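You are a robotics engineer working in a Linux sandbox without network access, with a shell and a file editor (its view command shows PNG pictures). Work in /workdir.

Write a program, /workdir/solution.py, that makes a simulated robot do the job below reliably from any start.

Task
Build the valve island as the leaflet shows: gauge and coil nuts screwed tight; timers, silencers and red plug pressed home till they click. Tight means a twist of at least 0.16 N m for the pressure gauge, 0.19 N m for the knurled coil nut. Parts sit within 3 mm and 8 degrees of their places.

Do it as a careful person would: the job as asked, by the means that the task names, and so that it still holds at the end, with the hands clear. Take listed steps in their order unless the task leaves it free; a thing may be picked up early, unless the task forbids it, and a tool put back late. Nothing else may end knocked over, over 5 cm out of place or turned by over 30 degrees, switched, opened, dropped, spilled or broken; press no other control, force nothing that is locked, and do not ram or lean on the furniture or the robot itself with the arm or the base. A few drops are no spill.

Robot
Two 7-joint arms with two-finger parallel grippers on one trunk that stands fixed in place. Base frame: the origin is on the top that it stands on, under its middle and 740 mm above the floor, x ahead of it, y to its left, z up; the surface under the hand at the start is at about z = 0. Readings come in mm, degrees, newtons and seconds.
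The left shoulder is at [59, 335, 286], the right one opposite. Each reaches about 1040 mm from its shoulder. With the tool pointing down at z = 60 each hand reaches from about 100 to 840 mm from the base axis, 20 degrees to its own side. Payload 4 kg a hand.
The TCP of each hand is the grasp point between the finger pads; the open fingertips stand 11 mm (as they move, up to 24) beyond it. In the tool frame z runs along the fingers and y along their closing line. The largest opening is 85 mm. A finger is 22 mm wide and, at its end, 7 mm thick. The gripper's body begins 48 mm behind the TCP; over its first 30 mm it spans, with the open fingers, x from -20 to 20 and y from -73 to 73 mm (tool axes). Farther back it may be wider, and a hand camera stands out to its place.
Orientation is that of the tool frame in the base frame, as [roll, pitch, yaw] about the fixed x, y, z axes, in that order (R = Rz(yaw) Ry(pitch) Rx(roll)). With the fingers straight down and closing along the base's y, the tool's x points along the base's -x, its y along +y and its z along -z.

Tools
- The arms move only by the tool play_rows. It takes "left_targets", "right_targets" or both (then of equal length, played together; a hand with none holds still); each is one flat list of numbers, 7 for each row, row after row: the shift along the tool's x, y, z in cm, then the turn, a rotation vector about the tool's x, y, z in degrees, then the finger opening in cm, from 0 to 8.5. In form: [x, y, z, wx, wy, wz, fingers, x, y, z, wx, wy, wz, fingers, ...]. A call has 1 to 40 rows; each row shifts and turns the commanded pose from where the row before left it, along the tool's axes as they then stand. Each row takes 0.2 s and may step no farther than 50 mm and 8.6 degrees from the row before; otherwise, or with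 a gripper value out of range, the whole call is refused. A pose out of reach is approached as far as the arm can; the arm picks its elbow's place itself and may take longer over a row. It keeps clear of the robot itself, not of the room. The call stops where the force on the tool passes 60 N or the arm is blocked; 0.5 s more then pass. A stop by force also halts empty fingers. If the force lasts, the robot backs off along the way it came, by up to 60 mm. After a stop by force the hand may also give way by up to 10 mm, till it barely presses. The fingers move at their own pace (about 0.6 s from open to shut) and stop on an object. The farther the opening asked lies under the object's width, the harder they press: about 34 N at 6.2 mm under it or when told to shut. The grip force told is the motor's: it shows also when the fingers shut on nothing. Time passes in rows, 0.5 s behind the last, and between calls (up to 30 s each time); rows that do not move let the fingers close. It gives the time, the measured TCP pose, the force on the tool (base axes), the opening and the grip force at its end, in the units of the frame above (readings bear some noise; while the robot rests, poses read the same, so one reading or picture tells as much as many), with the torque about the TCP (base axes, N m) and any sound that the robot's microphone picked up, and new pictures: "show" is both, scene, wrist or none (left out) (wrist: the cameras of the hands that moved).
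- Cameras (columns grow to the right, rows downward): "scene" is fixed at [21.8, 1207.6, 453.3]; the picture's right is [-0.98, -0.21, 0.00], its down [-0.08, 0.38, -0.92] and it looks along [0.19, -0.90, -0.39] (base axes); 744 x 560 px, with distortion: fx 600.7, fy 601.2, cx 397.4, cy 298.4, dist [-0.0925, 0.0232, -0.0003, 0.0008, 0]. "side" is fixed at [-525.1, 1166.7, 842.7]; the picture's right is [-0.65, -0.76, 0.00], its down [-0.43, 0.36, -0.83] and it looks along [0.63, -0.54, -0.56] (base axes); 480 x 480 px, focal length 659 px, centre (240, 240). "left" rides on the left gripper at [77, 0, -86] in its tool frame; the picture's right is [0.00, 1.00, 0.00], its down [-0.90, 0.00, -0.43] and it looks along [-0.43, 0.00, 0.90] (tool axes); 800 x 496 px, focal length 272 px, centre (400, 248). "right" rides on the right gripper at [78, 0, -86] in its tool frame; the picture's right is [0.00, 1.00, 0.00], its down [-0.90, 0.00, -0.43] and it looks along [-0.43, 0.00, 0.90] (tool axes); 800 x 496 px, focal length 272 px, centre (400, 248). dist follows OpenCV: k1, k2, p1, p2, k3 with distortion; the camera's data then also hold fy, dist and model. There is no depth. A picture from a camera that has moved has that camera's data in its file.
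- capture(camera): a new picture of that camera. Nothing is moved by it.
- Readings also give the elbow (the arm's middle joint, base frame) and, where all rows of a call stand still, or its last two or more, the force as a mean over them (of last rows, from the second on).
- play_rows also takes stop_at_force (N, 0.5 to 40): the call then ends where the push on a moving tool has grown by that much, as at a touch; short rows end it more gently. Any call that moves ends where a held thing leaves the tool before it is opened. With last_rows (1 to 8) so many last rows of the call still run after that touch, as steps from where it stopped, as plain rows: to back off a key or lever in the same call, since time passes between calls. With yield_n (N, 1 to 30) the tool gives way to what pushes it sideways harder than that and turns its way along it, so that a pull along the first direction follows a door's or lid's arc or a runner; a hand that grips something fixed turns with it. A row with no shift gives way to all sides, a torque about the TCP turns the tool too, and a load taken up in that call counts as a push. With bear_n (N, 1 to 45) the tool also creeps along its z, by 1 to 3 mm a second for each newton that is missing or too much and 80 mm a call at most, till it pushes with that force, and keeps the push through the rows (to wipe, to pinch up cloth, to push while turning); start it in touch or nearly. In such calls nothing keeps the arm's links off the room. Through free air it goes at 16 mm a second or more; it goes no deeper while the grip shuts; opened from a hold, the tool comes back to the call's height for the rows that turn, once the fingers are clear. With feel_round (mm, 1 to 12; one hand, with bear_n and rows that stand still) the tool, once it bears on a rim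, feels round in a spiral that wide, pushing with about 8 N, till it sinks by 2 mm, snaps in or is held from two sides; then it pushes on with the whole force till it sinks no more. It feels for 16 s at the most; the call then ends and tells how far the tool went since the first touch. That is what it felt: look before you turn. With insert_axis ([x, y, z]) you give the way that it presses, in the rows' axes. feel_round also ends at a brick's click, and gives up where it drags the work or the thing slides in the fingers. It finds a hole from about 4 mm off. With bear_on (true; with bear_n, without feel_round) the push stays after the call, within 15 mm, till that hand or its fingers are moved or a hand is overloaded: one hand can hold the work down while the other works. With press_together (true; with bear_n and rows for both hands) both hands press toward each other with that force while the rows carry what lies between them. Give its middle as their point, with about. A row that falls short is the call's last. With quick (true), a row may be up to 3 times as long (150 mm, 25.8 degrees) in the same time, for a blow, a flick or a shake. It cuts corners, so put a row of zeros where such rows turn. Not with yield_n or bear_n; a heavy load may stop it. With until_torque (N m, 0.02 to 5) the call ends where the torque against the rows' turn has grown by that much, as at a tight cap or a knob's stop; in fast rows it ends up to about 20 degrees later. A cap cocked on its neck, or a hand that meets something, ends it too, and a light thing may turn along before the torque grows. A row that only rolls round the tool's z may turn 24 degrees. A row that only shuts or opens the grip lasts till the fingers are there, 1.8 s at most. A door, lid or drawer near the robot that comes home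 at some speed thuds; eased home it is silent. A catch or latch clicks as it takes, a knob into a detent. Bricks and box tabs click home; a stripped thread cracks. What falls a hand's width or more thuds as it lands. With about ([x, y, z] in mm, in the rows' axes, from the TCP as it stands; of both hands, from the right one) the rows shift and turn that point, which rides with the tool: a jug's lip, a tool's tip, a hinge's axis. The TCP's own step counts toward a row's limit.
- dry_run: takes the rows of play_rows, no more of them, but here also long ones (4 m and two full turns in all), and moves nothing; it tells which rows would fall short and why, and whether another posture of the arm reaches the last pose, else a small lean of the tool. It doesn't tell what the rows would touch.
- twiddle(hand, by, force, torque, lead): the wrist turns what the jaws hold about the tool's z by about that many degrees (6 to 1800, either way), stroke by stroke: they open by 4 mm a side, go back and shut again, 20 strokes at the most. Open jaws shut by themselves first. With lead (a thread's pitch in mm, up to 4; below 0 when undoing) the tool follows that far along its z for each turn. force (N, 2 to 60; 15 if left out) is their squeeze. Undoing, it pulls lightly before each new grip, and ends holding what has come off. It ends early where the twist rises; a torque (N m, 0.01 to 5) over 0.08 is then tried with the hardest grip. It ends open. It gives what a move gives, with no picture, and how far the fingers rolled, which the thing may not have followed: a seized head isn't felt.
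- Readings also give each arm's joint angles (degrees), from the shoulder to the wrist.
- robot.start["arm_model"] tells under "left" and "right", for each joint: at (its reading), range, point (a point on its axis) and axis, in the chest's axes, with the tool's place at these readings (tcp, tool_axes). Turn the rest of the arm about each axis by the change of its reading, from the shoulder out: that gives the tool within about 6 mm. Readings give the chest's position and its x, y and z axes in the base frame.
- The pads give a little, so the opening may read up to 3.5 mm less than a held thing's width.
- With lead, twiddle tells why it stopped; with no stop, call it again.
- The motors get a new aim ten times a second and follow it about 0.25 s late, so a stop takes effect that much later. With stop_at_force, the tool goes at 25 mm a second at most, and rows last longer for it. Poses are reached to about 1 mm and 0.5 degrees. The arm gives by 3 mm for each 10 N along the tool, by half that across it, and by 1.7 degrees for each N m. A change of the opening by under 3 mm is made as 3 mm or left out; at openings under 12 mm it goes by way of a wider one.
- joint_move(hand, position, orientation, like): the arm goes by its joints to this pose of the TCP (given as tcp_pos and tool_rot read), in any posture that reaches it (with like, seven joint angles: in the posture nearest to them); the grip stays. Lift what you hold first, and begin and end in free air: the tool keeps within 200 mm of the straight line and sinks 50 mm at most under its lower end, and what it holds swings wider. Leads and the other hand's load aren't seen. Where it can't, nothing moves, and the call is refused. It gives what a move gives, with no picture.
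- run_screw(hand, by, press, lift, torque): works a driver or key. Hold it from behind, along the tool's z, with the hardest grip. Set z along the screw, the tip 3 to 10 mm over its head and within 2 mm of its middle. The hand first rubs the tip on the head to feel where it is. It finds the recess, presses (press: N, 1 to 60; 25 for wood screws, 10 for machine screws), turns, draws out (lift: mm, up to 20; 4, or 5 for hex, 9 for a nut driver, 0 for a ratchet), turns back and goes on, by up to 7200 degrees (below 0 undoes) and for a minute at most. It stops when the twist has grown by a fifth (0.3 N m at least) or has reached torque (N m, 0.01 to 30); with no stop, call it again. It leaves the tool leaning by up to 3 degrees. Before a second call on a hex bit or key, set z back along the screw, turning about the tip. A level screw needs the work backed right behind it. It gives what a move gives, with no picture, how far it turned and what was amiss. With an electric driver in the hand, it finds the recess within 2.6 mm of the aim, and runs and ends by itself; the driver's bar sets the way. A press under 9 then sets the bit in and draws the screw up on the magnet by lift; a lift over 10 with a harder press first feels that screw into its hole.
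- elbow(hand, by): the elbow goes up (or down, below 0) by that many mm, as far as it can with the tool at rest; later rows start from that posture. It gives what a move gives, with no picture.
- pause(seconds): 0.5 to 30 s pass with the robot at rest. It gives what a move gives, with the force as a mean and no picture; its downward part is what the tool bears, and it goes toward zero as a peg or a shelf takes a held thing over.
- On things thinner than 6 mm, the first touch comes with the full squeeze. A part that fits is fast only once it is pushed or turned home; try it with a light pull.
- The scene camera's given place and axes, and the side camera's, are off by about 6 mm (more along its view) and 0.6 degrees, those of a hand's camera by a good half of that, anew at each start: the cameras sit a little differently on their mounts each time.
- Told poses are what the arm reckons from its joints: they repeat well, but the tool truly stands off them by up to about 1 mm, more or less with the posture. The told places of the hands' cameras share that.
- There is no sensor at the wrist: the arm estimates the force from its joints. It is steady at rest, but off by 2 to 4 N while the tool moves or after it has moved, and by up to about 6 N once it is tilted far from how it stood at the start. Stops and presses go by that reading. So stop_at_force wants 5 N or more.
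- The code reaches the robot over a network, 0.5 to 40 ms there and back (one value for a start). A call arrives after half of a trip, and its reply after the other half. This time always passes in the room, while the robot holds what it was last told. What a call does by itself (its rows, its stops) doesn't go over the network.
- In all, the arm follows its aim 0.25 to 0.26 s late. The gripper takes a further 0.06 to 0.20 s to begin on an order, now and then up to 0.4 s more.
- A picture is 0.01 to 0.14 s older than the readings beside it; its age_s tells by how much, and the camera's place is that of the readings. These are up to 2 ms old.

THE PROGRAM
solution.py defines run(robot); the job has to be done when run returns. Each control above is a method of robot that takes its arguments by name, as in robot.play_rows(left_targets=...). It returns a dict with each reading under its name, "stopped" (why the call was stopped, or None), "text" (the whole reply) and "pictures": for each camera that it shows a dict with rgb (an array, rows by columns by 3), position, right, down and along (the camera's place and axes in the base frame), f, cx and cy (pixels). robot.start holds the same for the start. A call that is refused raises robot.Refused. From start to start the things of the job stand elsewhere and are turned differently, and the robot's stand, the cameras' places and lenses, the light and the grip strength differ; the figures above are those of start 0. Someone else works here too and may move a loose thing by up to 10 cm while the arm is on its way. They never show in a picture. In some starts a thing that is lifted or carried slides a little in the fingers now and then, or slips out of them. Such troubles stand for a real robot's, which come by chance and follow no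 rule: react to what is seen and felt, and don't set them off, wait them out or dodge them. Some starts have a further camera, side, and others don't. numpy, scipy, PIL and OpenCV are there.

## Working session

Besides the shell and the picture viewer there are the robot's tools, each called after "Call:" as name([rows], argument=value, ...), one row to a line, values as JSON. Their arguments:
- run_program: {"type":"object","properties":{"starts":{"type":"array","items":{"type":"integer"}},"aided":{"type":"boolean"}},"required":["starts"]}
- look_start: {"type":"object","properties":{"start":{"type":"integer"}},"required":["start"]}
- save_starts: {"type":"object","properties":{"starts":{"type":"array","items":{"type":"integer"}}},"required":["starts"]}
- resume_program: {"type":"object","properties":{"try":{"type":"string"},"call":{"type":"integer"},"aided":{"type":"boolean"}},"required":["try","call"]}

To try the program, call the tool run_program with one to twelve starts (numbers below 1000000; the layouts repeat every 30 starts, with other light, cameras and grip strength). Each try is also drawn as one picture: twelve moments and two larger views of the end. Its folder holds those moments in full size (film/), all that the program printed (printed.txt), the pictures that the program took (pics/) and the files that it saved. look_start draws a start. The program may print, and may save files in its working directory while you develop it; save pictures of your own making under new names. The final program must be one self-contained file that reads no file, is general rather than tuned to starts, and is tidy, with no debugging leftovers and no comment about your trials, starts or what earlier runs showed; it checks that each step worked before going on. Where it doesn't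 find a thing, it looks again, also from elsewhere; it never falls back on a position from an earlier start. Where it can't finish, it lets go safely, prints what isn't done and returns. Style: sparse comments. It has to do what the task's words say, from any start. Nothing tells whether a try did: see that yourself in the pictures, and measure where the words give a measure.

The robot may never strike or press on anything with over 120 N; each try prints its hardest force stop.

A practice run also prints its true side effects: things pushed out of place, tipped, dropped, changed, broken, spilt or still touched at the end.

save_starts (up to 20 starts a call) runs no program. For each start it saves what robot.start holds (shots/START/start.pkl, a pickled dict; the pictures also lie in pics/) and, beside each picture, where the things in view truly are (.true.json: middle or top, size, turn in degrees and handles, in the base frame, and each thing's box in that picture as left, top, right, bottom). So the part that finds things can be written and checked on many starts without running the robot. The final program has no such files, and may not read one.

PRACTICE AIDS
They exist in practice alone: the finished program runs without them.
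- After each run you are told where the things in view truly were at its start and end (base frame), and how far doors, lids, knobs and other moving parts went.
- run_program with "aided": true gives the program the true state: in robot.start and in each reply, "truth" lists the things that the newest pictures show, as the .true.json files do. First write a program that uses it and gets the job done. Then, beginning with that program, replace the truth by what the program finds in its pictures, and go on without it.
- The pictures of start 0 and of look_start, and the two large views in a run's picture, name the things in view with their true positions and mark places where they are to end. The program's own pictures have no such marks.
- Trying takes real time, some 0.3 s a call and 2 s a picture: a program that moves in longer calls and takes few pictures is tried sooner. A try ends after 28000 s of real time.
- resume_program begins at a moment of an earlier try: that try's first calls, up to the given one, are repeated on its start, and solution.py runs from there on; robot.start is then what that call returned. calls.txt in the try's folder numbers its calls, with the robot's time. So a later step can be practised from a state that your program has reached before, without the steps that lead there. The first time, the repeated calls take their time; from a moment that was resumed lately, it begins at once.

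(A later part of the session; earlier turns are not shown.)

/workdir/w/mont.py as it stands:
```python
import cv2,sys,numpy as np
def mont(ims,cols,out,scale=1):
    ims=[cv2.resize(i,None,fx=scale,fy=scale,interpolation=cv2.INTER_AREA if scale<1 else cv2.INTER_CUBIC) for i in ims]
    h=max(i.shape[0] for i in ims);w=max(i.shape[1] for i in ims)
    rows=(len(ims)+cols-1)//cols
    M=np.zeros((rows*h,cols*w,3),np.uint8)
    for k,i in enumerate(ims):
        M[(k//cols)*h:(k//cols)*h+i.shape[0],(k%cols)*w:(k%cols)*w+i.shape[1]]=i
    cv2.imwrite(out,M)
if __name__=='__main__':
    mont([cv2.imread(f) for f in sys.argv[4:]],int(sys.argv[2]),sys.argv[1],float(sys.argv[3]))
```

View /workdir/w/a.png

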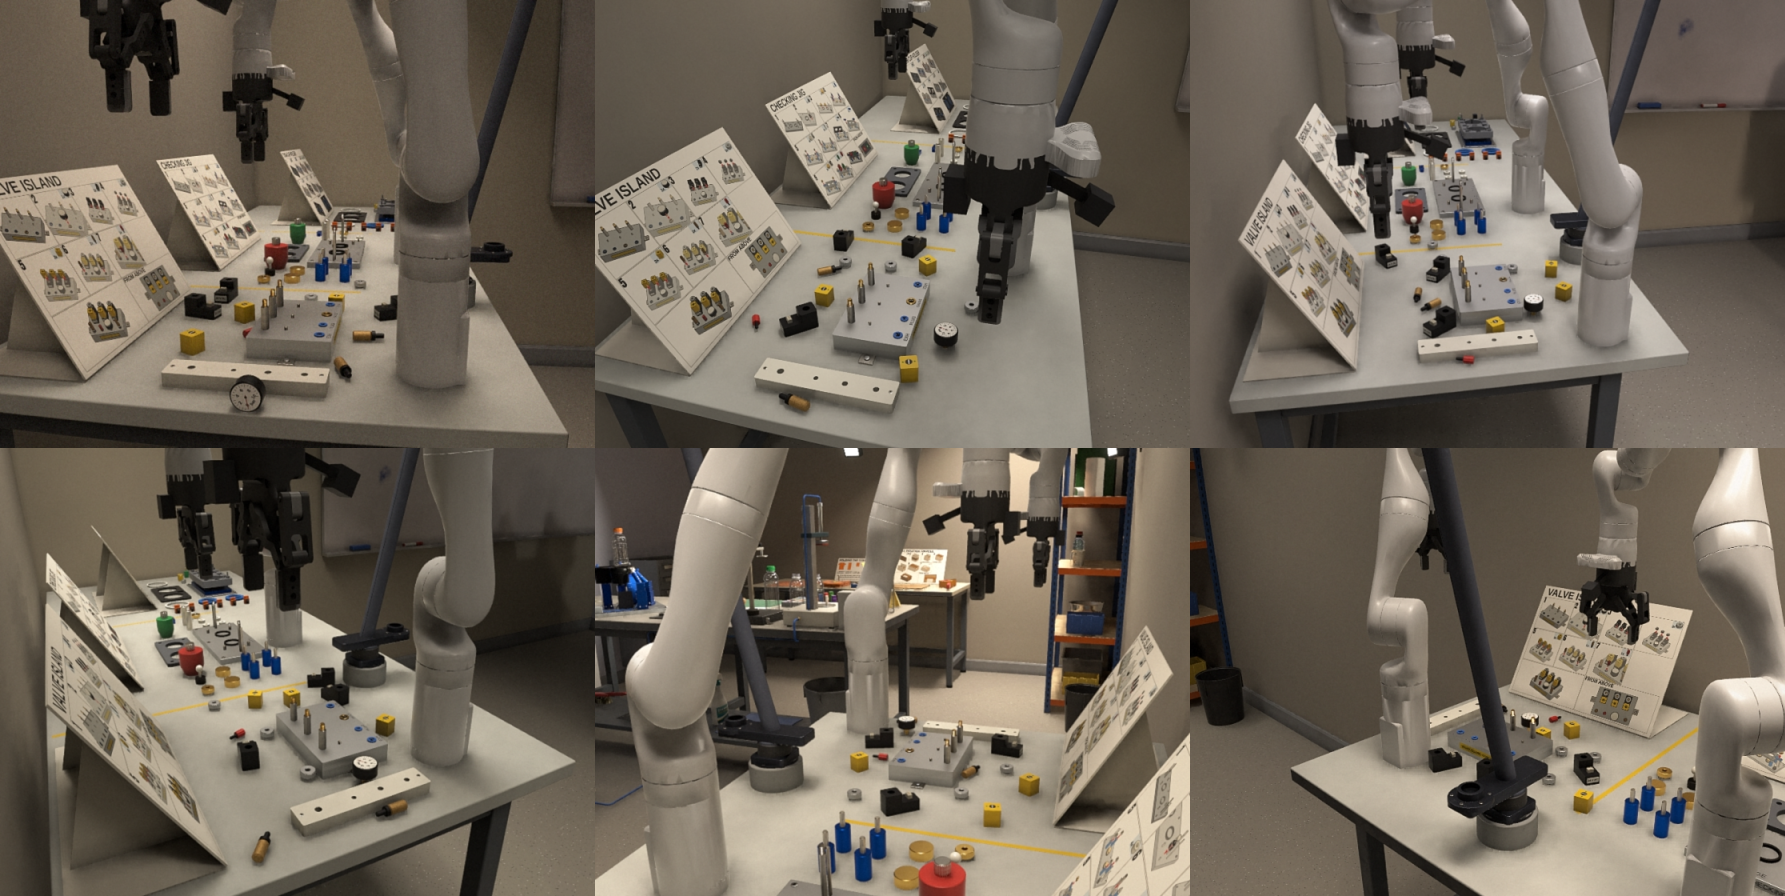

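View /workdir/w/b.png

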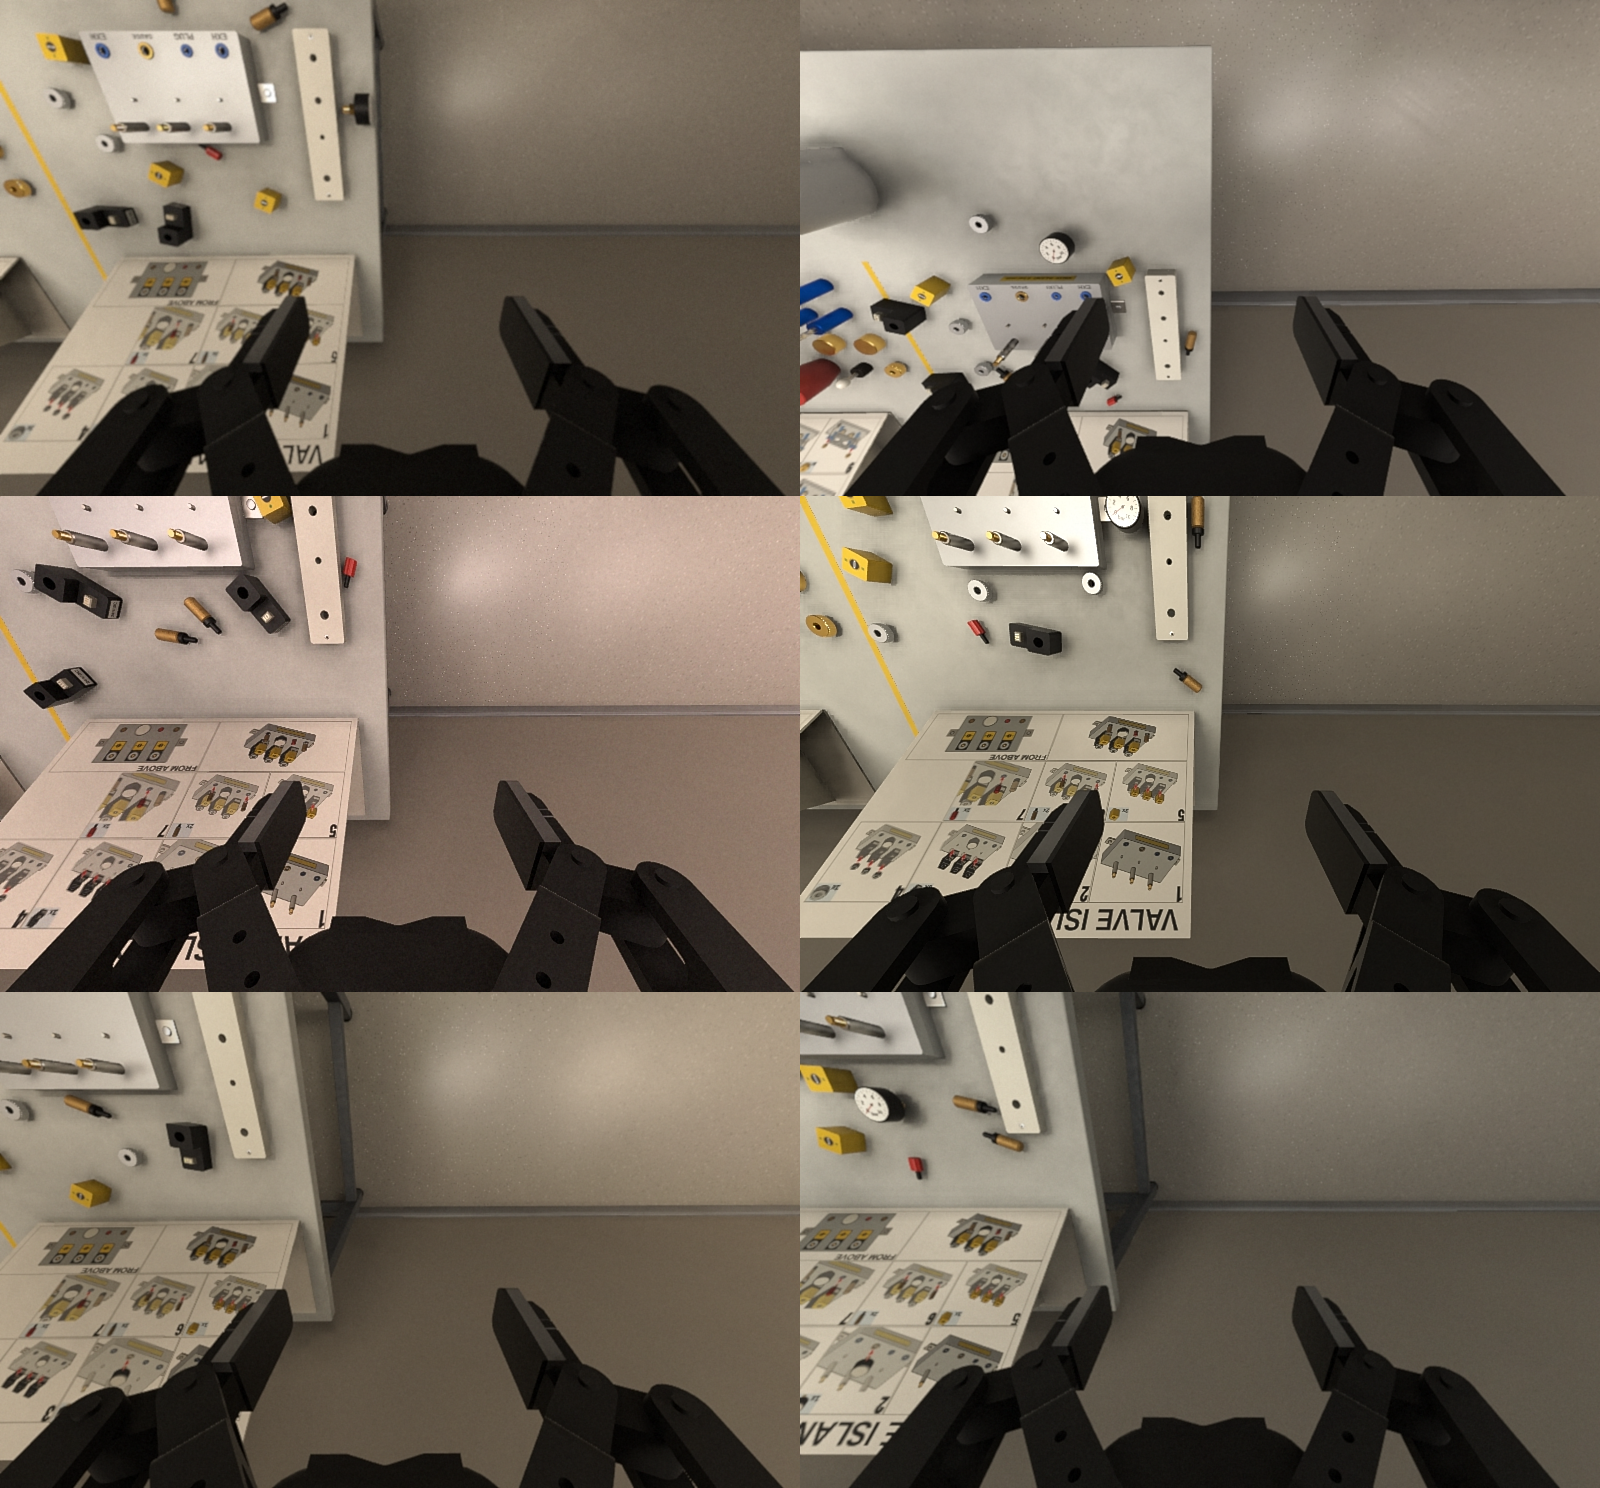

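```bash
cd /workdir; python3 - <<'E'
import pickle,json,glob
short={'black solenoid coil':'C','bronze silencer':'S','red blanking plug':'P','pressure gauge':'G','knurled coil nut':'N','yellow cycle timer':'T'}
names=set()
for i in range(30):
    th={}
    for f in glob.glob(f'shots/{i}/pics/*.true.json'):
        for t in json.load(open(f))['things']:
            th[(t['name'],tuple(t['centre']))]=t
            names.add(t['name'])
    out=[]
    for k in sorted(th):
        t=th[k]
        if t['name'] in short:
            out.append("%s(%d,%d,%d|%d,%d)"%(short[t['name']],*t['centre'],t['yaw'],t['tilt']))
    print(i,' '.join(out))
print(names)
E
```

```text
0 C(286,396,18|81,0) C(310,575,18|-142,0) C(414,314,18|-114,0) S(127,680,8|-115,90) S(428,603,8|-15,90) N(90,527,7|-128,0) N(316,297,7|-61,0) N(437,243,7|24,0) G(376,414,19|-180,0) P(415,504,7|17,90) T(136,229,15|105,0) T(208,340,15|-44,0) T(267,261,15|171,0)
1 C(109,98,18|115,0) C(438,30,18|177,0) C(449,136,18|-104,0) S(148,216,8|5,90) S(176,344,8|-68,90) N(178,-87,7|107,0) N(267,30,7|166,0) N(325,74,7|92,0) G(281,447,20|179,90) P(336,220,7|-124,90) T(212,77,15|-4,0) T(368,150,15|57,0) T(409,296,15|-26,0)
2 C(264,320,18|-18,0) C(401,621,18|132,0) C(424,329,18|3,0) S(336,785,8|168,90) S(412,447,8|33,90) N(114,504,7|-122,0) N(294,403,7|-110,0) N(392,410,7|102,0) G(143,611,19|119,0) P(478,635,7|121,90) T(187,689,15|18,0) T(218,396,15|-40,0) T(385,541,15|175,0)
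3 C(348,45,18|145,0) C(363,265,18|125,0) C(466,-42,18|-154,0) S(376,184,8|-143,90) S(400,139,8|-100,90) N(178,50,7|50,0) N(334,-26,7|-90,0) N(351,-107,7|-89,0) G(172,241,19|-76,0) P(328,377,7|-18,90) T(94,82,15|75,0) T(94,187,15|-49,0) T(260,300,15|-160,0)
4 C(102,-21,18|67,0) C(114,64,18|10,0) C(357,200,18|-12,0) S(225,431,8|180,90) S(416,414,8|52,90) N(289,291,7|91,0) N(298,139,7|36,0) N(351,-20,7|102,0) G(217,347,19|75,0) P(350,119,7|22,90) T(98,229,15|24,0) T(203,40,15|-174,0) T(271,9,15|-121,0)
5 C(121,231,18|-69,0) C(256,-37,18|131,0) C(394,265,18|81,0) S(135,385,8|30,90) S(344,139,8|-113,90) N(166,-20,7|145,0) N(346,38,7|-173,0) N(408,167,7|32,0) G(156,318,19|11,0) P(150,157,7|-179,90) T(127,101,15|-124,0) T(413,-40,15|11,0) T(459,92,15|-125,0)
6 C(84,244,18|69,0) C(106,131,18|9,0) C(239,12,18|-31,0) S(326,334,8|-103,90) S(369,356,8|69,90) N(173,52,7|145,0) N(281,105,7|-104,0) N(306,38,7|74,0) G(325,229,19|84,0) P(408,219,7|-11,90) T(143,-49,15|13,0) T(297,169,15|-93,0) T(368,143,15|-113,0)
7 C(197,417,18|-127,0) C(383,604,18|-27,0) C(404,437,18|-105,0) S(156,788,8|24,90) S(454,577,8|-129,90) N(23,417,7|-1,0) N(161,254,7|172,0) N(176,596,7|-68,0) G(325,691,20|-1,90) P(124,602,7|-121,90) T(298,309,15|154,0) T(301,409,15|77,0) T(386,506,15|-162,0)
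8 C(442,266,18|85,0) C(449,85,18|-136,0) C(474,-77,18|-177,0) S(178,397,8|-139,90) S(344,183,8|-107,90) N(130,185,7|-62,0) N(372,-30,7|-158,0) N(402,154,7|-59,0) G(130,264,19|170,0) P(467,374,7|164,90) T(97,127,15|5,0) T(113,-52,15|-37,0) T(245,-22,15|6,0)
9 C(130,713,18|153,0) C(302,435,18|140,0) C(445,516,18|-5,0) S(346,628,8|-54,90) S(487,635,8|112,90) N(227,323,7|-14,0) N(382,315,7|43,0) N(389,473,7|-117,0) G(222,792,19|32,0) P(453,759,7|4,90) T(117,602,15|-29,0) T(165,439,15|26,0) T(254,261,15|-98,0)
10 C(403,621,18|-4,0) C(456,498,18|3,0) C(466,586,18|-20,0) S(153,595,8|72,90) S(235,779,8|1,90) N(93,427,7|-62,0) N(288,325,7|-155,0) N(372,374,7|77,0) G(164,746,19|-178,0) P(446,715,7|-40,90) T(153,665,15|106,0) T(290,394,15|9,0) T(384,484,15|163,0)
11 C(172,375,18|-52,0) C(336,373,18|-105,0) C(437,696,18|13,0) S(143,685,8|87,90) S(426,807,8|31,90) N(248,325,7|96,0) N(361,554,7|135,0) N(463,422,7|56,0) G(317,796,19|-165,0) P(175,627,7|36,90) T(142,550,15|73,0) T(278,275,15|41,0) T(372,486,15|51,0)
12 C(33,604,18|-74,0) C(48,488,18|-149,0) C(350,488,18|-75,0) S(184,395,8|140,90) S(420,470,8|79,90) N(5,240,7|106,0) N(149,328,7|-101,0) N(348,367,7|144,0) G(371,602,19|89,180) P(129,669,7|-108,90) T(227,331,15|-99,0) T(399,554,15|31,0) T(410,362,15|-74,0)
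13 C(241,-12,18|-147,0) C(393,192,18|11,0) C(408,390,18|28,0) S(138,302,8|86,90) S(169,340,8|-41,90) N(84,200,7|93,0) N(287,252,7|156,0) N(398,111,7|-55,0) G(119,119,19|-48,0) P(174,94,7|175,90) T(57,90,15|-80,0) T(288,112,15|63,0) T(395,5,15|67,0)
14 C(140,694,18|-138,0) C(282,356,18|2,0) C(413,518,18|65,0) S(164,551,8|159,90) S(225,798,8|175,90) N(216,287,7|-119,0) N(267,265,7|29,0) N(358,449,7|-57,0) G(409,692,20|180,90) P(338,624,7|-146,90) T(116,462,15|-155,0) T(194,383,15|112,0) T(477,585,15|145,0)
15 C(336,381,18|95,0) C(378,560,18|5,0) C(415,685,18|-2,0) S(251,658,8|168,90) S(315,585,8|-128,90) N(131,549,7|168,0) N(169,284,7|97,0) N(400,327,7|148,0) G(108,740,19|-116,0) P(329,742,7|145,90) T(266,369,15|-82,0) T(290,453,15|-105,0) T(311,293,15|-141,0)
16 C(354,471,18|-93,0) C(381,336,18|57,0) C(388,591,18|-77,0) S(176,690,8|4,90) S(344,640,8|55,90) N(149,568,7|-68,0) N(164,477,7|-135,0) N(221,312,7|116,0) G(97,545,19|177,0) P(266,408,7|-175,90) T(144,381,15|75,0) T(283,366,15|66,0) T(424,536,15|-150,0)
17 C(246,15,18|126,0) C(311,306,18|9,0) C(402,218,18|-101,0) S(117,138,8|-157,90) S(124,440,8|177,90) N(281,-65,7|-81,0) N(288,200,7|139,0) N(407,11,7|-25,0) G(175,446,20|180,90) P(279,435,7|100,90) T(193,-48,15|15,0) T(236,328,15|-1,0) T(292,136,15|132,0)
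18 C(384,538,18|102,0) C(401,457,18|105,0) C(431,597,18|88,0) S(345,704,8|-150,90) S(477,671,8|-149,90) N(166,567,7|-5,0) N(181,473,7|-81,0) N(274,394,7|159,0) G(121,626,19|-23,0) P(141,727,7|123,90) T(114,250,15|-9,0) T(215,407,15|109,0) T(276,324,15|-50,0)
19 C(368,82,18|-119,0) C(414,-36,18|-147,0) C(465,379,18|-111,0) S(411,305,8|156,90) S(424,254,8|149,90) N(194,-104,7|40,0) N(452,84,7|-169,0) N(484,135,7|113,0) G(382,174,19|-162,0) P(337,289,7|-62,90) T(88,241,15|-12,0) T(142,158,15|-100,0) T(170,-4,15|8,0)
20 C(367,420,18|-41,0) C(400,527,18|-75,0) C(425,659,18|-127,0) S(130,442,8|-90,90) S(138,650,8|134,90) N(59,563,7|166,0) N(126,519,7|30,0) N(449,419,7|-55,0) G(289,796,19|-43,0) P(402,593,7|-35,90) T(90,251,15|6,0) T(241,388,15|-47,0) T(301,333,15|69,0)
21 C(52,677,18|2,0) C(357,536,18|141,0) C(424,648,18|151,0) S(243,812,8|-21,90) S(326,405,8|-3,90) N(200,418,7|-64,0) N(221,302,7|-91,0) N(282,417,7|-179,0) G(447,563,19|-110,0) P(273,678,11|13,105) T(97,523,15|167,0) T(426,312,15|83,0) T(434,450,15|46,0)
22 C(359,171,18|-23,0) C(436,326,18|-59,0) C(443,200,18|96,0) S(378,442,8|-152,90) S(443,107,8|83,90) N(310,-3,7|89,0) N(319,49,7|-24,0) N(394,-25,7|-171,0) G(149,139,19|14,0) P(270,436,7|147,90) T(126,-60,15|116,0) T(241,12,15|3,0) T(446,17,15|-162,0)
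23 C(397,169,18|-118,0) C(450,339,18|-116,0) C(474,199,18|-4,0) S(236,304,8|-26,90) S(390,308,8|-107,90) N(157,35,7|-14,0) N(442,60,7|8,0) N(453,-32,7|26,0) G(285,40,19|28,0) P(331,110,7|-175,90) T(105,-10,15|80,0) T(217,-9,15|60,0) T(390,28,15|55,0)
24 C(316,424,18|-117,0) C(356,582,18|-86,0) C(403,498,18|7,0) S(124,641,8|-120,90) S(449,691,8|57,90) N(133,545,7|107,0) N(170,390,7|-170,0) N(336,487,7|151,0) G(265,690,19|90,0) P(108,491,7|88,90) T(173,695,15|-88,0) T(254,360,15|159,0) T(453,348,15|132,0)
25 C(377,38,18|-71,0) C(436,150,18|-14,0) C(446,289,18|-27,0) S(129,264,8|111,90) S(313,307,8|-16,90) N(88,92,7|-85,0) N(129,-25,7|-169,0) N(184,257,7|-18,0) G(451,367,19|-156,0) P(387,227,7|-16,90) T(155,195,15|-49,0) T(245,-17,15|-65,0) T(365,122,15|-175,0)
26 C(104,485,18|-8,0) C(363,609,18|-142,0) C(463,753,18|-111,0) S(214,678,8|172,90) S(445,669,8|36,90) N(344,343,7|-111,0) N(361,397,7|-17,0) N(409,380,7|17,0) G(159,687,19|-53,0) P(477,478,7|-139,90) T(39,457,15|96,0) T(287,361,15|135,0) T(443,592,15|-23,0)
27 C(-39,397,18|-46,0) C(96,445,18|43,0) C(299,658,18|54,0) S(28,736,8|-71,90) S(309,554,8|36,90) N(187,354,7|-109,0) N(191,288,7|148,0) N(260,349,7|-52,0) G(41,600,19|-92,0) P(117,776,7|-15,90) T(319,342,15|-35,0) T(350,466,15|-180,0) T(369,636,15|95,0)
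28 C(114,235,18|-48,0) C(349,262,18|165,0) C(360,443,18|108,0) S(241,435,8|-22,90) S(287,458,8|-74,90) N(97,63,7|14,0) N(136,110,7|76,0) N(338,178,7|-46,0) G(301,341,20|1,90) P(423,245,7|12,90) T(214,13,15|-5,0) T(357,114,15|-169,0) T(416,109,15|-4,0)
29 C(123,583,18|-125,0) C(385,307,18|99,0) C(440,632,18|81,0) S(132,441,8|-63,90) S(418,732,8|86,90) N(192,446,7|148,0) N(281,364,7|58,0) N(366,460,7|-39,0) G(479,550,19|-177,0) P(73,676,7|-90,90) T(67,455,15|97,0) T(352,383,15|24,0) T(404,514,15|132,0)
{'datum ball', 'pressure gauge', 'leaflet', 'brass thumb nut', 'blue riser', 'knurled coil nut', 'large red gauge cup', 'red blanking plug', 'bronze silencer', 'yellow cycle timer', 'brass anvil', 'grey console deck', 'black solenoid coil'}
```

```bash
cd /workdir; cat > lib0.py <<'E'
import numpy as np, cv2, pickle
from scipy.spatial.transform import Rotation as Rot
DOWN=np.diag([-1.,1.,-1.])
def Rz(d): return Rot.from_euler('z',d,degrees=True).as_matrix()
def Ry(d): return Rot.from_euler('y',d,degrees=True).as_matrix()
def Rx(d): return Rot.from_euler('x',d,degrees=True).as_matrix()
class Arm:
    def __init__(s,robot,hand='left'):
        s.r=robot;s.h=hand;s.last=robot.start;s.grip=85.;s.n=0
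    @property
    def p(s): return np.array(s.last[s.h+'_tcp_pos'],float)
    @property
    def R(s): return Rot.from_euler('xyz',s.last[s.h+'_tool_rot'],degrees=True).as_matrix()
    def rows(s,p,R,step=45,turn=8,grip=None,p0=None,R0=None):
        p0=s.p if p0 is None else p0;R0=s.R if R0 is None else R0
        rv=Rot.from_matrix(R0.T@R).as_rotvec(degrees=True)
        n=int(max(1,np.ceil(np.linalg.norm(p-p0)/step),np.ceil(np.linalg.norm(rv)/turn)))
        out=[];Rc=R0
        for i in range(n):
            out.append([*(Rc.T@(p-p0)/n/10),*(rv/n),(s.grip if grip is None else grip)/10])
            Rc=Rc@Rot.from_rotvec(rv/n,degrees=True).as_matrix()
        return out
    def play(s,rows,**k):
        for i in range(0,len(rows),40):
            s.last=s.r.play_rows(**{s.h+'_targets':[float(x) for r in rows[i:i+40] for x in r]},**k)
        return s.last
    def go(s,p,R=None,grip=None,step=45,turn=8,**k):
        if grip is not None: s.grip=grip
        return s.play(s.rows(np.array(p,float),s.R if R is None else R,step,turn),**k)
    def still(s,n=1,grip=None,**k):
        if grip is not None: s.grip=grip
        return s.play([[0,0,0,0,0,0,s.grip/10]]*n,**k)
    def show(s,tag=''):
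        l=s.last;h=s.h
        print(tag,'t',l['t'],'p',l[h+'_tcp_pos'],'rot',l[h+'_tool_rot'],'F',l[h+'_force'],'T',l[h+'_wrist_torque'],'w',l[h+'_grip_width'],'ff',l[h+'_finger_force'],'q',l[h+'_joint angles'],'stop',l['stopped'])
    def snap(s,name=None,cam=None):
        cam=cam or s.h
        r=s.r.capture(camera=cam)
        pic=r['pictures'][cam]
        if name:
            pickle.dump({'pic':pic,'p':s.p,'R':s.R,'truth':r.get('truth')},open(name+'.pkl','wb'))
            cv2.imwrite(name+'.png',pic['rgb'][...,::-1])
        return pic
E
cat > exp1.py <<'E'
def run(robot):
    import os
    print(os.getcwd(), os.listdir('.'))
    print([m for m in dir(robot) if not m.startswith('_')])
    a=Arm(robot)
    print(robot.start.keys())
    for i,(y,x,z) in enumerate([(560,450,260),(380,450,260),(560,400,170),(380,400,170),(470,400,230)]):
        r=a.go([x,y,z],Ry(-28)@DOWN); a.show()
        a.snap('leaf%d'%i)
    print(r['text'])
    print(r.keys())
    r=robot.capture(camera='left'); print(r['text'], r.keys())
    r=a.go([300,490,200],DOWN); a.show(); a.snap('m0')
    r=a.go([300,490,140],Ry(25)@DOWN); a.show(); a.snap('m1')
    r=a.go([240,490,120],Ry(25)@DOWN); a.show(); a.snap('m2')
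    r=a.go([300,490,250],DOWN); a.show()
    r=a.go([300,650,100],Ry(25)@DOWN); a.show(); a.snap('m3')
    r=a.go([300,490,250],DOWN); a.show()
E
cat lib0.py exp1.py > solution.py
```

```text
(no output)
```

Call:
run_program(starts=[0], aided=true)

```text
start 0: the program ran to its end; ended at 19 s after 21 calls; force stops 0; side effects: none; picture: runs/003_start0/film.png
truly, at the start (base frame, mm): black solenoid coil middle [286.0, 396.0, 18.0], turned 81.0 degrees; black solenoid coil middle [414.0, 314.0, 18.0], turned -114.0 degrees; black solenoid coil middle [310.0, 575.0, 18.0], turned -142.0 degrees; bronze silencer middle [127.0, 680.0, 8.0], turned -115.0 degrees; bronze silencer middle [428.0, 603.0, 8.0], turned -15.0 degrees; red blanking plug middle [415.0, 504.0, 7.0], turned 17.0 degrees; pressure gauge middle [376.0, 414.0, 19.0], turned -180.0 degrees; knurled coil nut middle [316.0, 297.0, 7.0], turned -61.0 degrees; yellow cycle timer middle [267.0, 261.0, 15.0], turned 171.0 degrees; knurled coil nut middle [437.0, 243.0, 7.0], turned 24.0 degrees; yellow cycle timer middle [136.0, 229.0, 15.0], turned 105.0 degrees; knurled coil nut middle [90.0, 527.0, 7.0], turned -128.0 degrees; yellow cycle timer middle [208.0, 340.0, 15.0], turned -44.0 degrees; large red gauge cup middle [342.0, 66.0, 38.0], turned -90.0 degrees; datum ball middle [342.0, 138.0, 22.0], turned 180.0 degrees; leaflet middle [564.0, -90.0, 133.0], turned -90.0 degrees
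truly, at the end (base frame, mm): black solenoid coil middle [286.0, 396.0, 18.0], turned 81.0 degrees; black solenoid coil middle [414.0, 314.0, 18.0], turned -114.0 degrees; black solenoid coil middle [310.0, 575.0, 18.0], turned -142.0 degrees; bronze silencer middle [127.0, 680.0, 8.0], turned -115.0 degrees; bronze silencer middle [428.0, 603.0, 8.0], turned -15.0 degrees; red blanking plug middle [415.0, 504.0, 7.0], turned 17.0 degrees; pressure gauge middle [376.0, 414.0, 19.0], turned -180.0 degrees; knurled coil nut middle [316.0, 297.0, 7.0], turned -61.0 degrees; yellow cycle timer middle [267.0, 261.0, 15.0], turned 171.0 degrees; knurled coil nut middle [437.0, 243.0, 7.0], turned 24.0 degrees; yellow cycle timer middle [136.0, 229.0, 15.0], turned 105.0 degrees; knurled coil nut middle [90.0, 527.0, 7.0], turned -128.0 degrees; yellow cycle timer middle [208.0, 340.0, 15.0], turned -44.0 degrees; large red gauge cup middle [342.0, 66.0, 38.0], turned -90.0 degrees; datum ball middle [342.0, 138.0, 22.0], turned 180.0 degrees; leaflet middle [564.0, -90.0, 133.0], turned -90.0 degrees
f 0.0 q [-21.5, 4.1, -7.6, 142.1, -39.4, 9.2, -128.4] stop None
 t 8.8 p [400.8, 469.4, 230.1] rot [-180.0, 27.9, 180.0] F [-0.3, 0.4, 0.6] T [-0.11, 0.1, -0.21] w 85.1 ff 0.1 q [-32.5, -0.1, 3.2, 130.3, -32.5, 30.5, -118.8] stop None
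t: 8.8
left_tcp_pos: [400.8, 469.4, 230.1]
left_tool_rot: [-180.0, 27.9, 180.0]
left_force: [-0.3, 0.4, 0.6]
left_wrist_torque: [-0.11, 0.1, -0.21]
left_grip_width: 85.1
left_finger_force: 0.1
left_joint angles: [-32.5, -0.1, 3.2, 130.3, -32.5, 30.5, -118.8]
left_elbow: [57.0, 333.9, 707.0]
right_tcp_pos: [374.8, 34.8, 277.7]
right_tool_rot: [180.0, 0.0, -180.0]
right_force: [0.4, 0.5, 0.0]
right_wrist_torque: [-0.07, 0.04, 0.02]
right_grip_width: 85.1
right_finger_force: 0.1
right_joint angles: [49.2, 24.9, 0.3, 79.8, -0.1, 75.2, 131.0]
right_elbow: [180.0, -199.0, 666.9]
left joints allow a turn about the tool's z of: [290.0, -60.0]
chest position: [0.0, -0.1, 285.8]
chest axes: [[1.0, 0.0, 0.0], [0.0, 1.0, 0.0], [0.0, 0.0, 1.0]]
dict_keys(['stopped', 'text', 't', 'left_tcp_pos', 'left_tool_rot', 'left_force', 'left_wrist_torque', 'left_grip_width', 'left_finger_force', 'left_joint angles', 'left_elbow', 'right_tcp_pos', 'right_tool_rot', 'right_force', 'right_wrist_torque', 'right_grip_width', 'right_finger_force', 'right_joint angles', 'right_elbow', "left joints allow a turn about the tool's z of", 'chest position', 'chest axes', 'truth', 'pictures'])
taken dict_keys(['stopped', 'text', 'taken', 'truth', 'pictures'])
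 t 10.2 p [299.3, 490.2, 199.6] rot [179.9, 0.4, 179.9] F [0.0, -0.2, -1.4] T [0.0, 0.0, -0.07] w 85.1 ff 0.2 q [-30.2, 5.3, 4.3, 123.1, -0.7, 51.2, -145.0] stop None
 t 11.6 p [300.7, 489.7, 139.6] rot [-180.0, -25.0, -179.7] F [-0.1, -0.1, 0.8] T [0.15, 0.02, -0.03] w 85.1 ff 0.1 q [-20.0, 28.0, 4.9, 111.0, 8.6, 64.3, -160.8] stop None
 t 13.3 p [239.3, 490.8, 120.7] rot [-179.9, -25.2, 179.7] F [0.4, -1.0, -0.9] T [0.14, 0.14, -0.1] w 85.1 ff 0.0 q [-22.1, 25.4, 7.1, 122.1, 10.9, 55.4, -158.5] stop None
 t 14.8 p [299.9, 490.8, 250.5] rot [-179.9, 0.1, 179.9] F [-0.2, -1.2, -0.9] T [0.27, 0.13, 0.04] w 85.1 ff 0.0 q [-27.0, 1.2, 7.4, 116.6, -0.4, 62.2, -145.2] stop None
 t 17.0 p [300.2, 649.7, 100.0] rot [-179.8, -25.0, -179.8] F [0.8, -0.8, -1.1] T [0.16, 0.42, -0.04] w 85.1 ff 0.0 q [-32.5, 40.6, 13.4, 96.0, 9.3, 62.9, -141.7] stop None
 t 18.7 p [299.1, 488.9, 250.3] rot [179.7, 0.0, 179.9] F [0.1, -0.1, -0.2] T [0.18, 0.16, -0.05] w 85.1 ff 0.1 q [-24.9, 0.9, 8.8, 117.0, 0.1, 62.0, -146.2] stop None
```

```bash
cd /workdir; ls -R runs/003_start0 | head -70; head -c 1500 runs/003_start0/printed.txt; cat runs/003_start0/calls.txt; ls
```

```text
runs/003_start0:
calls.txt
film
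film.png
leaf0.pkl
leaf0.png
leaf1.pkl
leaf1.png
leaf2.pkl
leaf2.png
leaf3.pkl
leaf3.png
leaf4.pkl
leaf4.png
m0.pkl
m0.png
m1.pkl
m1.png
m2.pkl
m2.png
m3.pkl
m3.png
pics
printed.txt
solution.py

runs/003_start0/film:
00_0s.png
01_0s.png
02_5s.png
03_5s.png
04_5s.png
05_12s.png
06_12s.png
07_17s.png
08_17s.png
09_17s.png
10_19s.png
11_19s.png

runs/003_start0/pics:
000_left.json
000_left.png
000_right.json
000_right.png
000_scene.json
000_scene.png
000_side.json
000_side.png
002_left.json
002_left.png
004_left.json
004_left.png
007_left.json
007_left.png
009_left.json
009_left.png
011_left.json
011_left.png
012_left.json
012_left.png
014_left.json
014_left.png
017_left.json
017_left.png
019_left.json
019_left.png
023_left.json
023_left.png
/workdir/runs/003_start0 ['.link', 'solution.py', 'printed.txt', 'pics']
['Refused', 'start']
dict_keys(['stopped', 'text', 't', 'left_tcp_pos', 'left_tool_rot', 'left_force', 'left_wrist_torque', 'left_grip_width', 'left_finger_force', 'left_joint angles', 'left_elbow', 'right_tcp_pos', 'right_tool_rot', 'right_force', 'right_wrist_torque', 'right_grip_width', 'right_finger_force', 'right_joint angles', 'right_elbow', 'chest position', 'chest axes', 'truth', 'pictures', 'arm_model'])
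 t 1.5 p [449.7, 560.2, 259.8] rot [-179.8, 27.8, 180.0] F [-0.3, 0.4, 1.3] T [-0.06, 0.22, -0.13] w 85.1 ff 0.0 q [-26.3, 9.6, 20.0, 113.0, -34.6, 43.0, -111.9] stop None
 t 3.2 p [450.0, 379.4, 259.3] rot [179.7, 28.5, 179.9] F [0.2, 1.7, 0.8] T [-0.29, 0.27, -0.11] w 85.1 ff 0.1 q [-5.6, -2.1, 5.8, 125.9, -10.5, 28.6, -160.5] stop None
 t 5.3 p [399.5, 561.2, 170.1] rot [-180.0, 28.0, 180.0] F [0.0, 0.3, 1.8] T [-0.1, 0.36, -0.09] w 85.1 ff 0.0 q [-52.9, 15.2, -3.3, 127.2, -48.7, 27.2, -88.2] stop None
 t 6.9 p [400.3, 379.4, 170.3] rot [180.0, 27.5, -179.9] F [-0.6, 1.9, 0.0] T [-0.3, 0.14, -0.26] w 85.1 ff 0.0 q [-21.5, 4.1, -7.6, 142.1, -39.4, 9.2, -128.4] stop None
 t 8.8 p [400.8, 469.4, 230.1] rot [-180.0, 27.9, 180.0] F [-0.3, 0.4, 0.6] T [-0.11, 0.1, -0.21] w 85.1 ff 0.1 q [-32.5, -0.1, 3.2, 130.3, -32.5, 30.5, -118.8] stop None
t: 8.8
left_tcp_pos: [400.8, 469.4, 230.1]
left_tool_rot: [-180.0, 27.9, 180.0]
left_force: [-0.3, 0.4, 0.6]
left_wrist_torque: [-0.11, 0.1, -0.21]
left_grip_1 1.5 s play_rows
2 1.5 s capture
3 3.2 s play_rows
4 3.2 s capture
5 5.3 s play_rows
6 5.3 s capture
7 6.9 s play_rows
8 6.9 s capture
9 8.8 s play_rows
10 8.8 s capture
11 8.9 s capture
12 10.2 s play_rows
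13 10.2 s capture
14 11.6 s play_rows
15 11.6 s capture
16 13.3 s play_rows
17 13.3 s capture
18 14.8 s play_rows
19 17.0 s play_rows
20 17.0 s capture
21 18.7 s play_rows
exp1.py
lib0.py
pics
runs
shots
solution.py
start0
w
```

```bash
cd /workdir; python3 - <<'E'
import cv2,pickle,numpy as np
ims=[]
for i in range(5):
    im=cv2.imread(f'runs/003_start0/leaf{i}.png')[::-1,::-1]
    ims.append(im)
import sys; sys.path.insert(0,'w')
from mont import mont
mont(ims[:4],2,'w/a.png',1.2)
E
```

```text
(no output)
```

View /workdir/w/a.png

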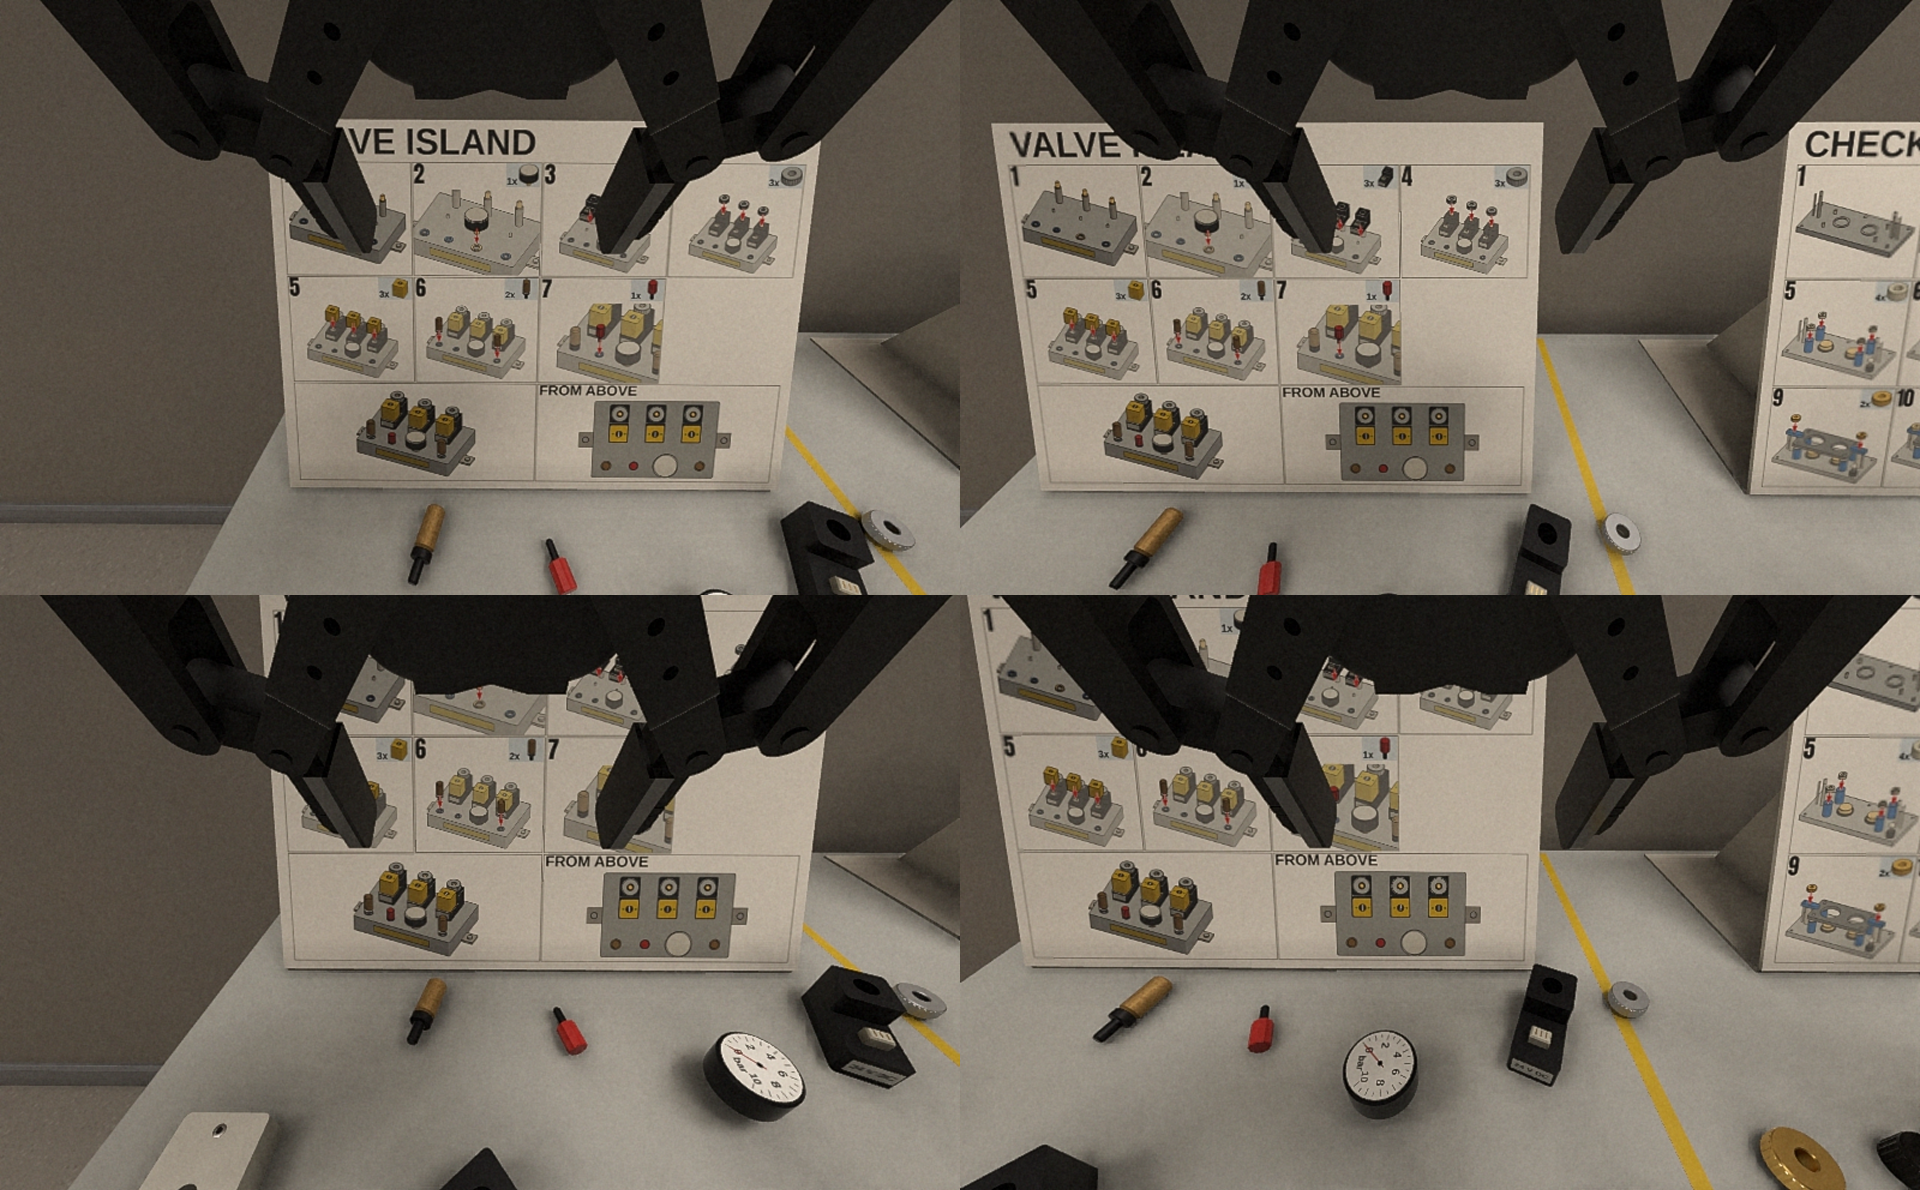

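```bash
cd /workdir; python3 - <<'E'
import cv2,pickle,numpy as np
ims=[]
for i in range(4):
    im=cv2.imread(f'runs/003_start0/m{i}.png')[::-1,::-1]
    ims.append(im)
import sys; sys.path.insert(0,'w')
from mont import mont
mont(ims[:4],2,'w/a.png',1.2)
E
```

```text
(no output)
```

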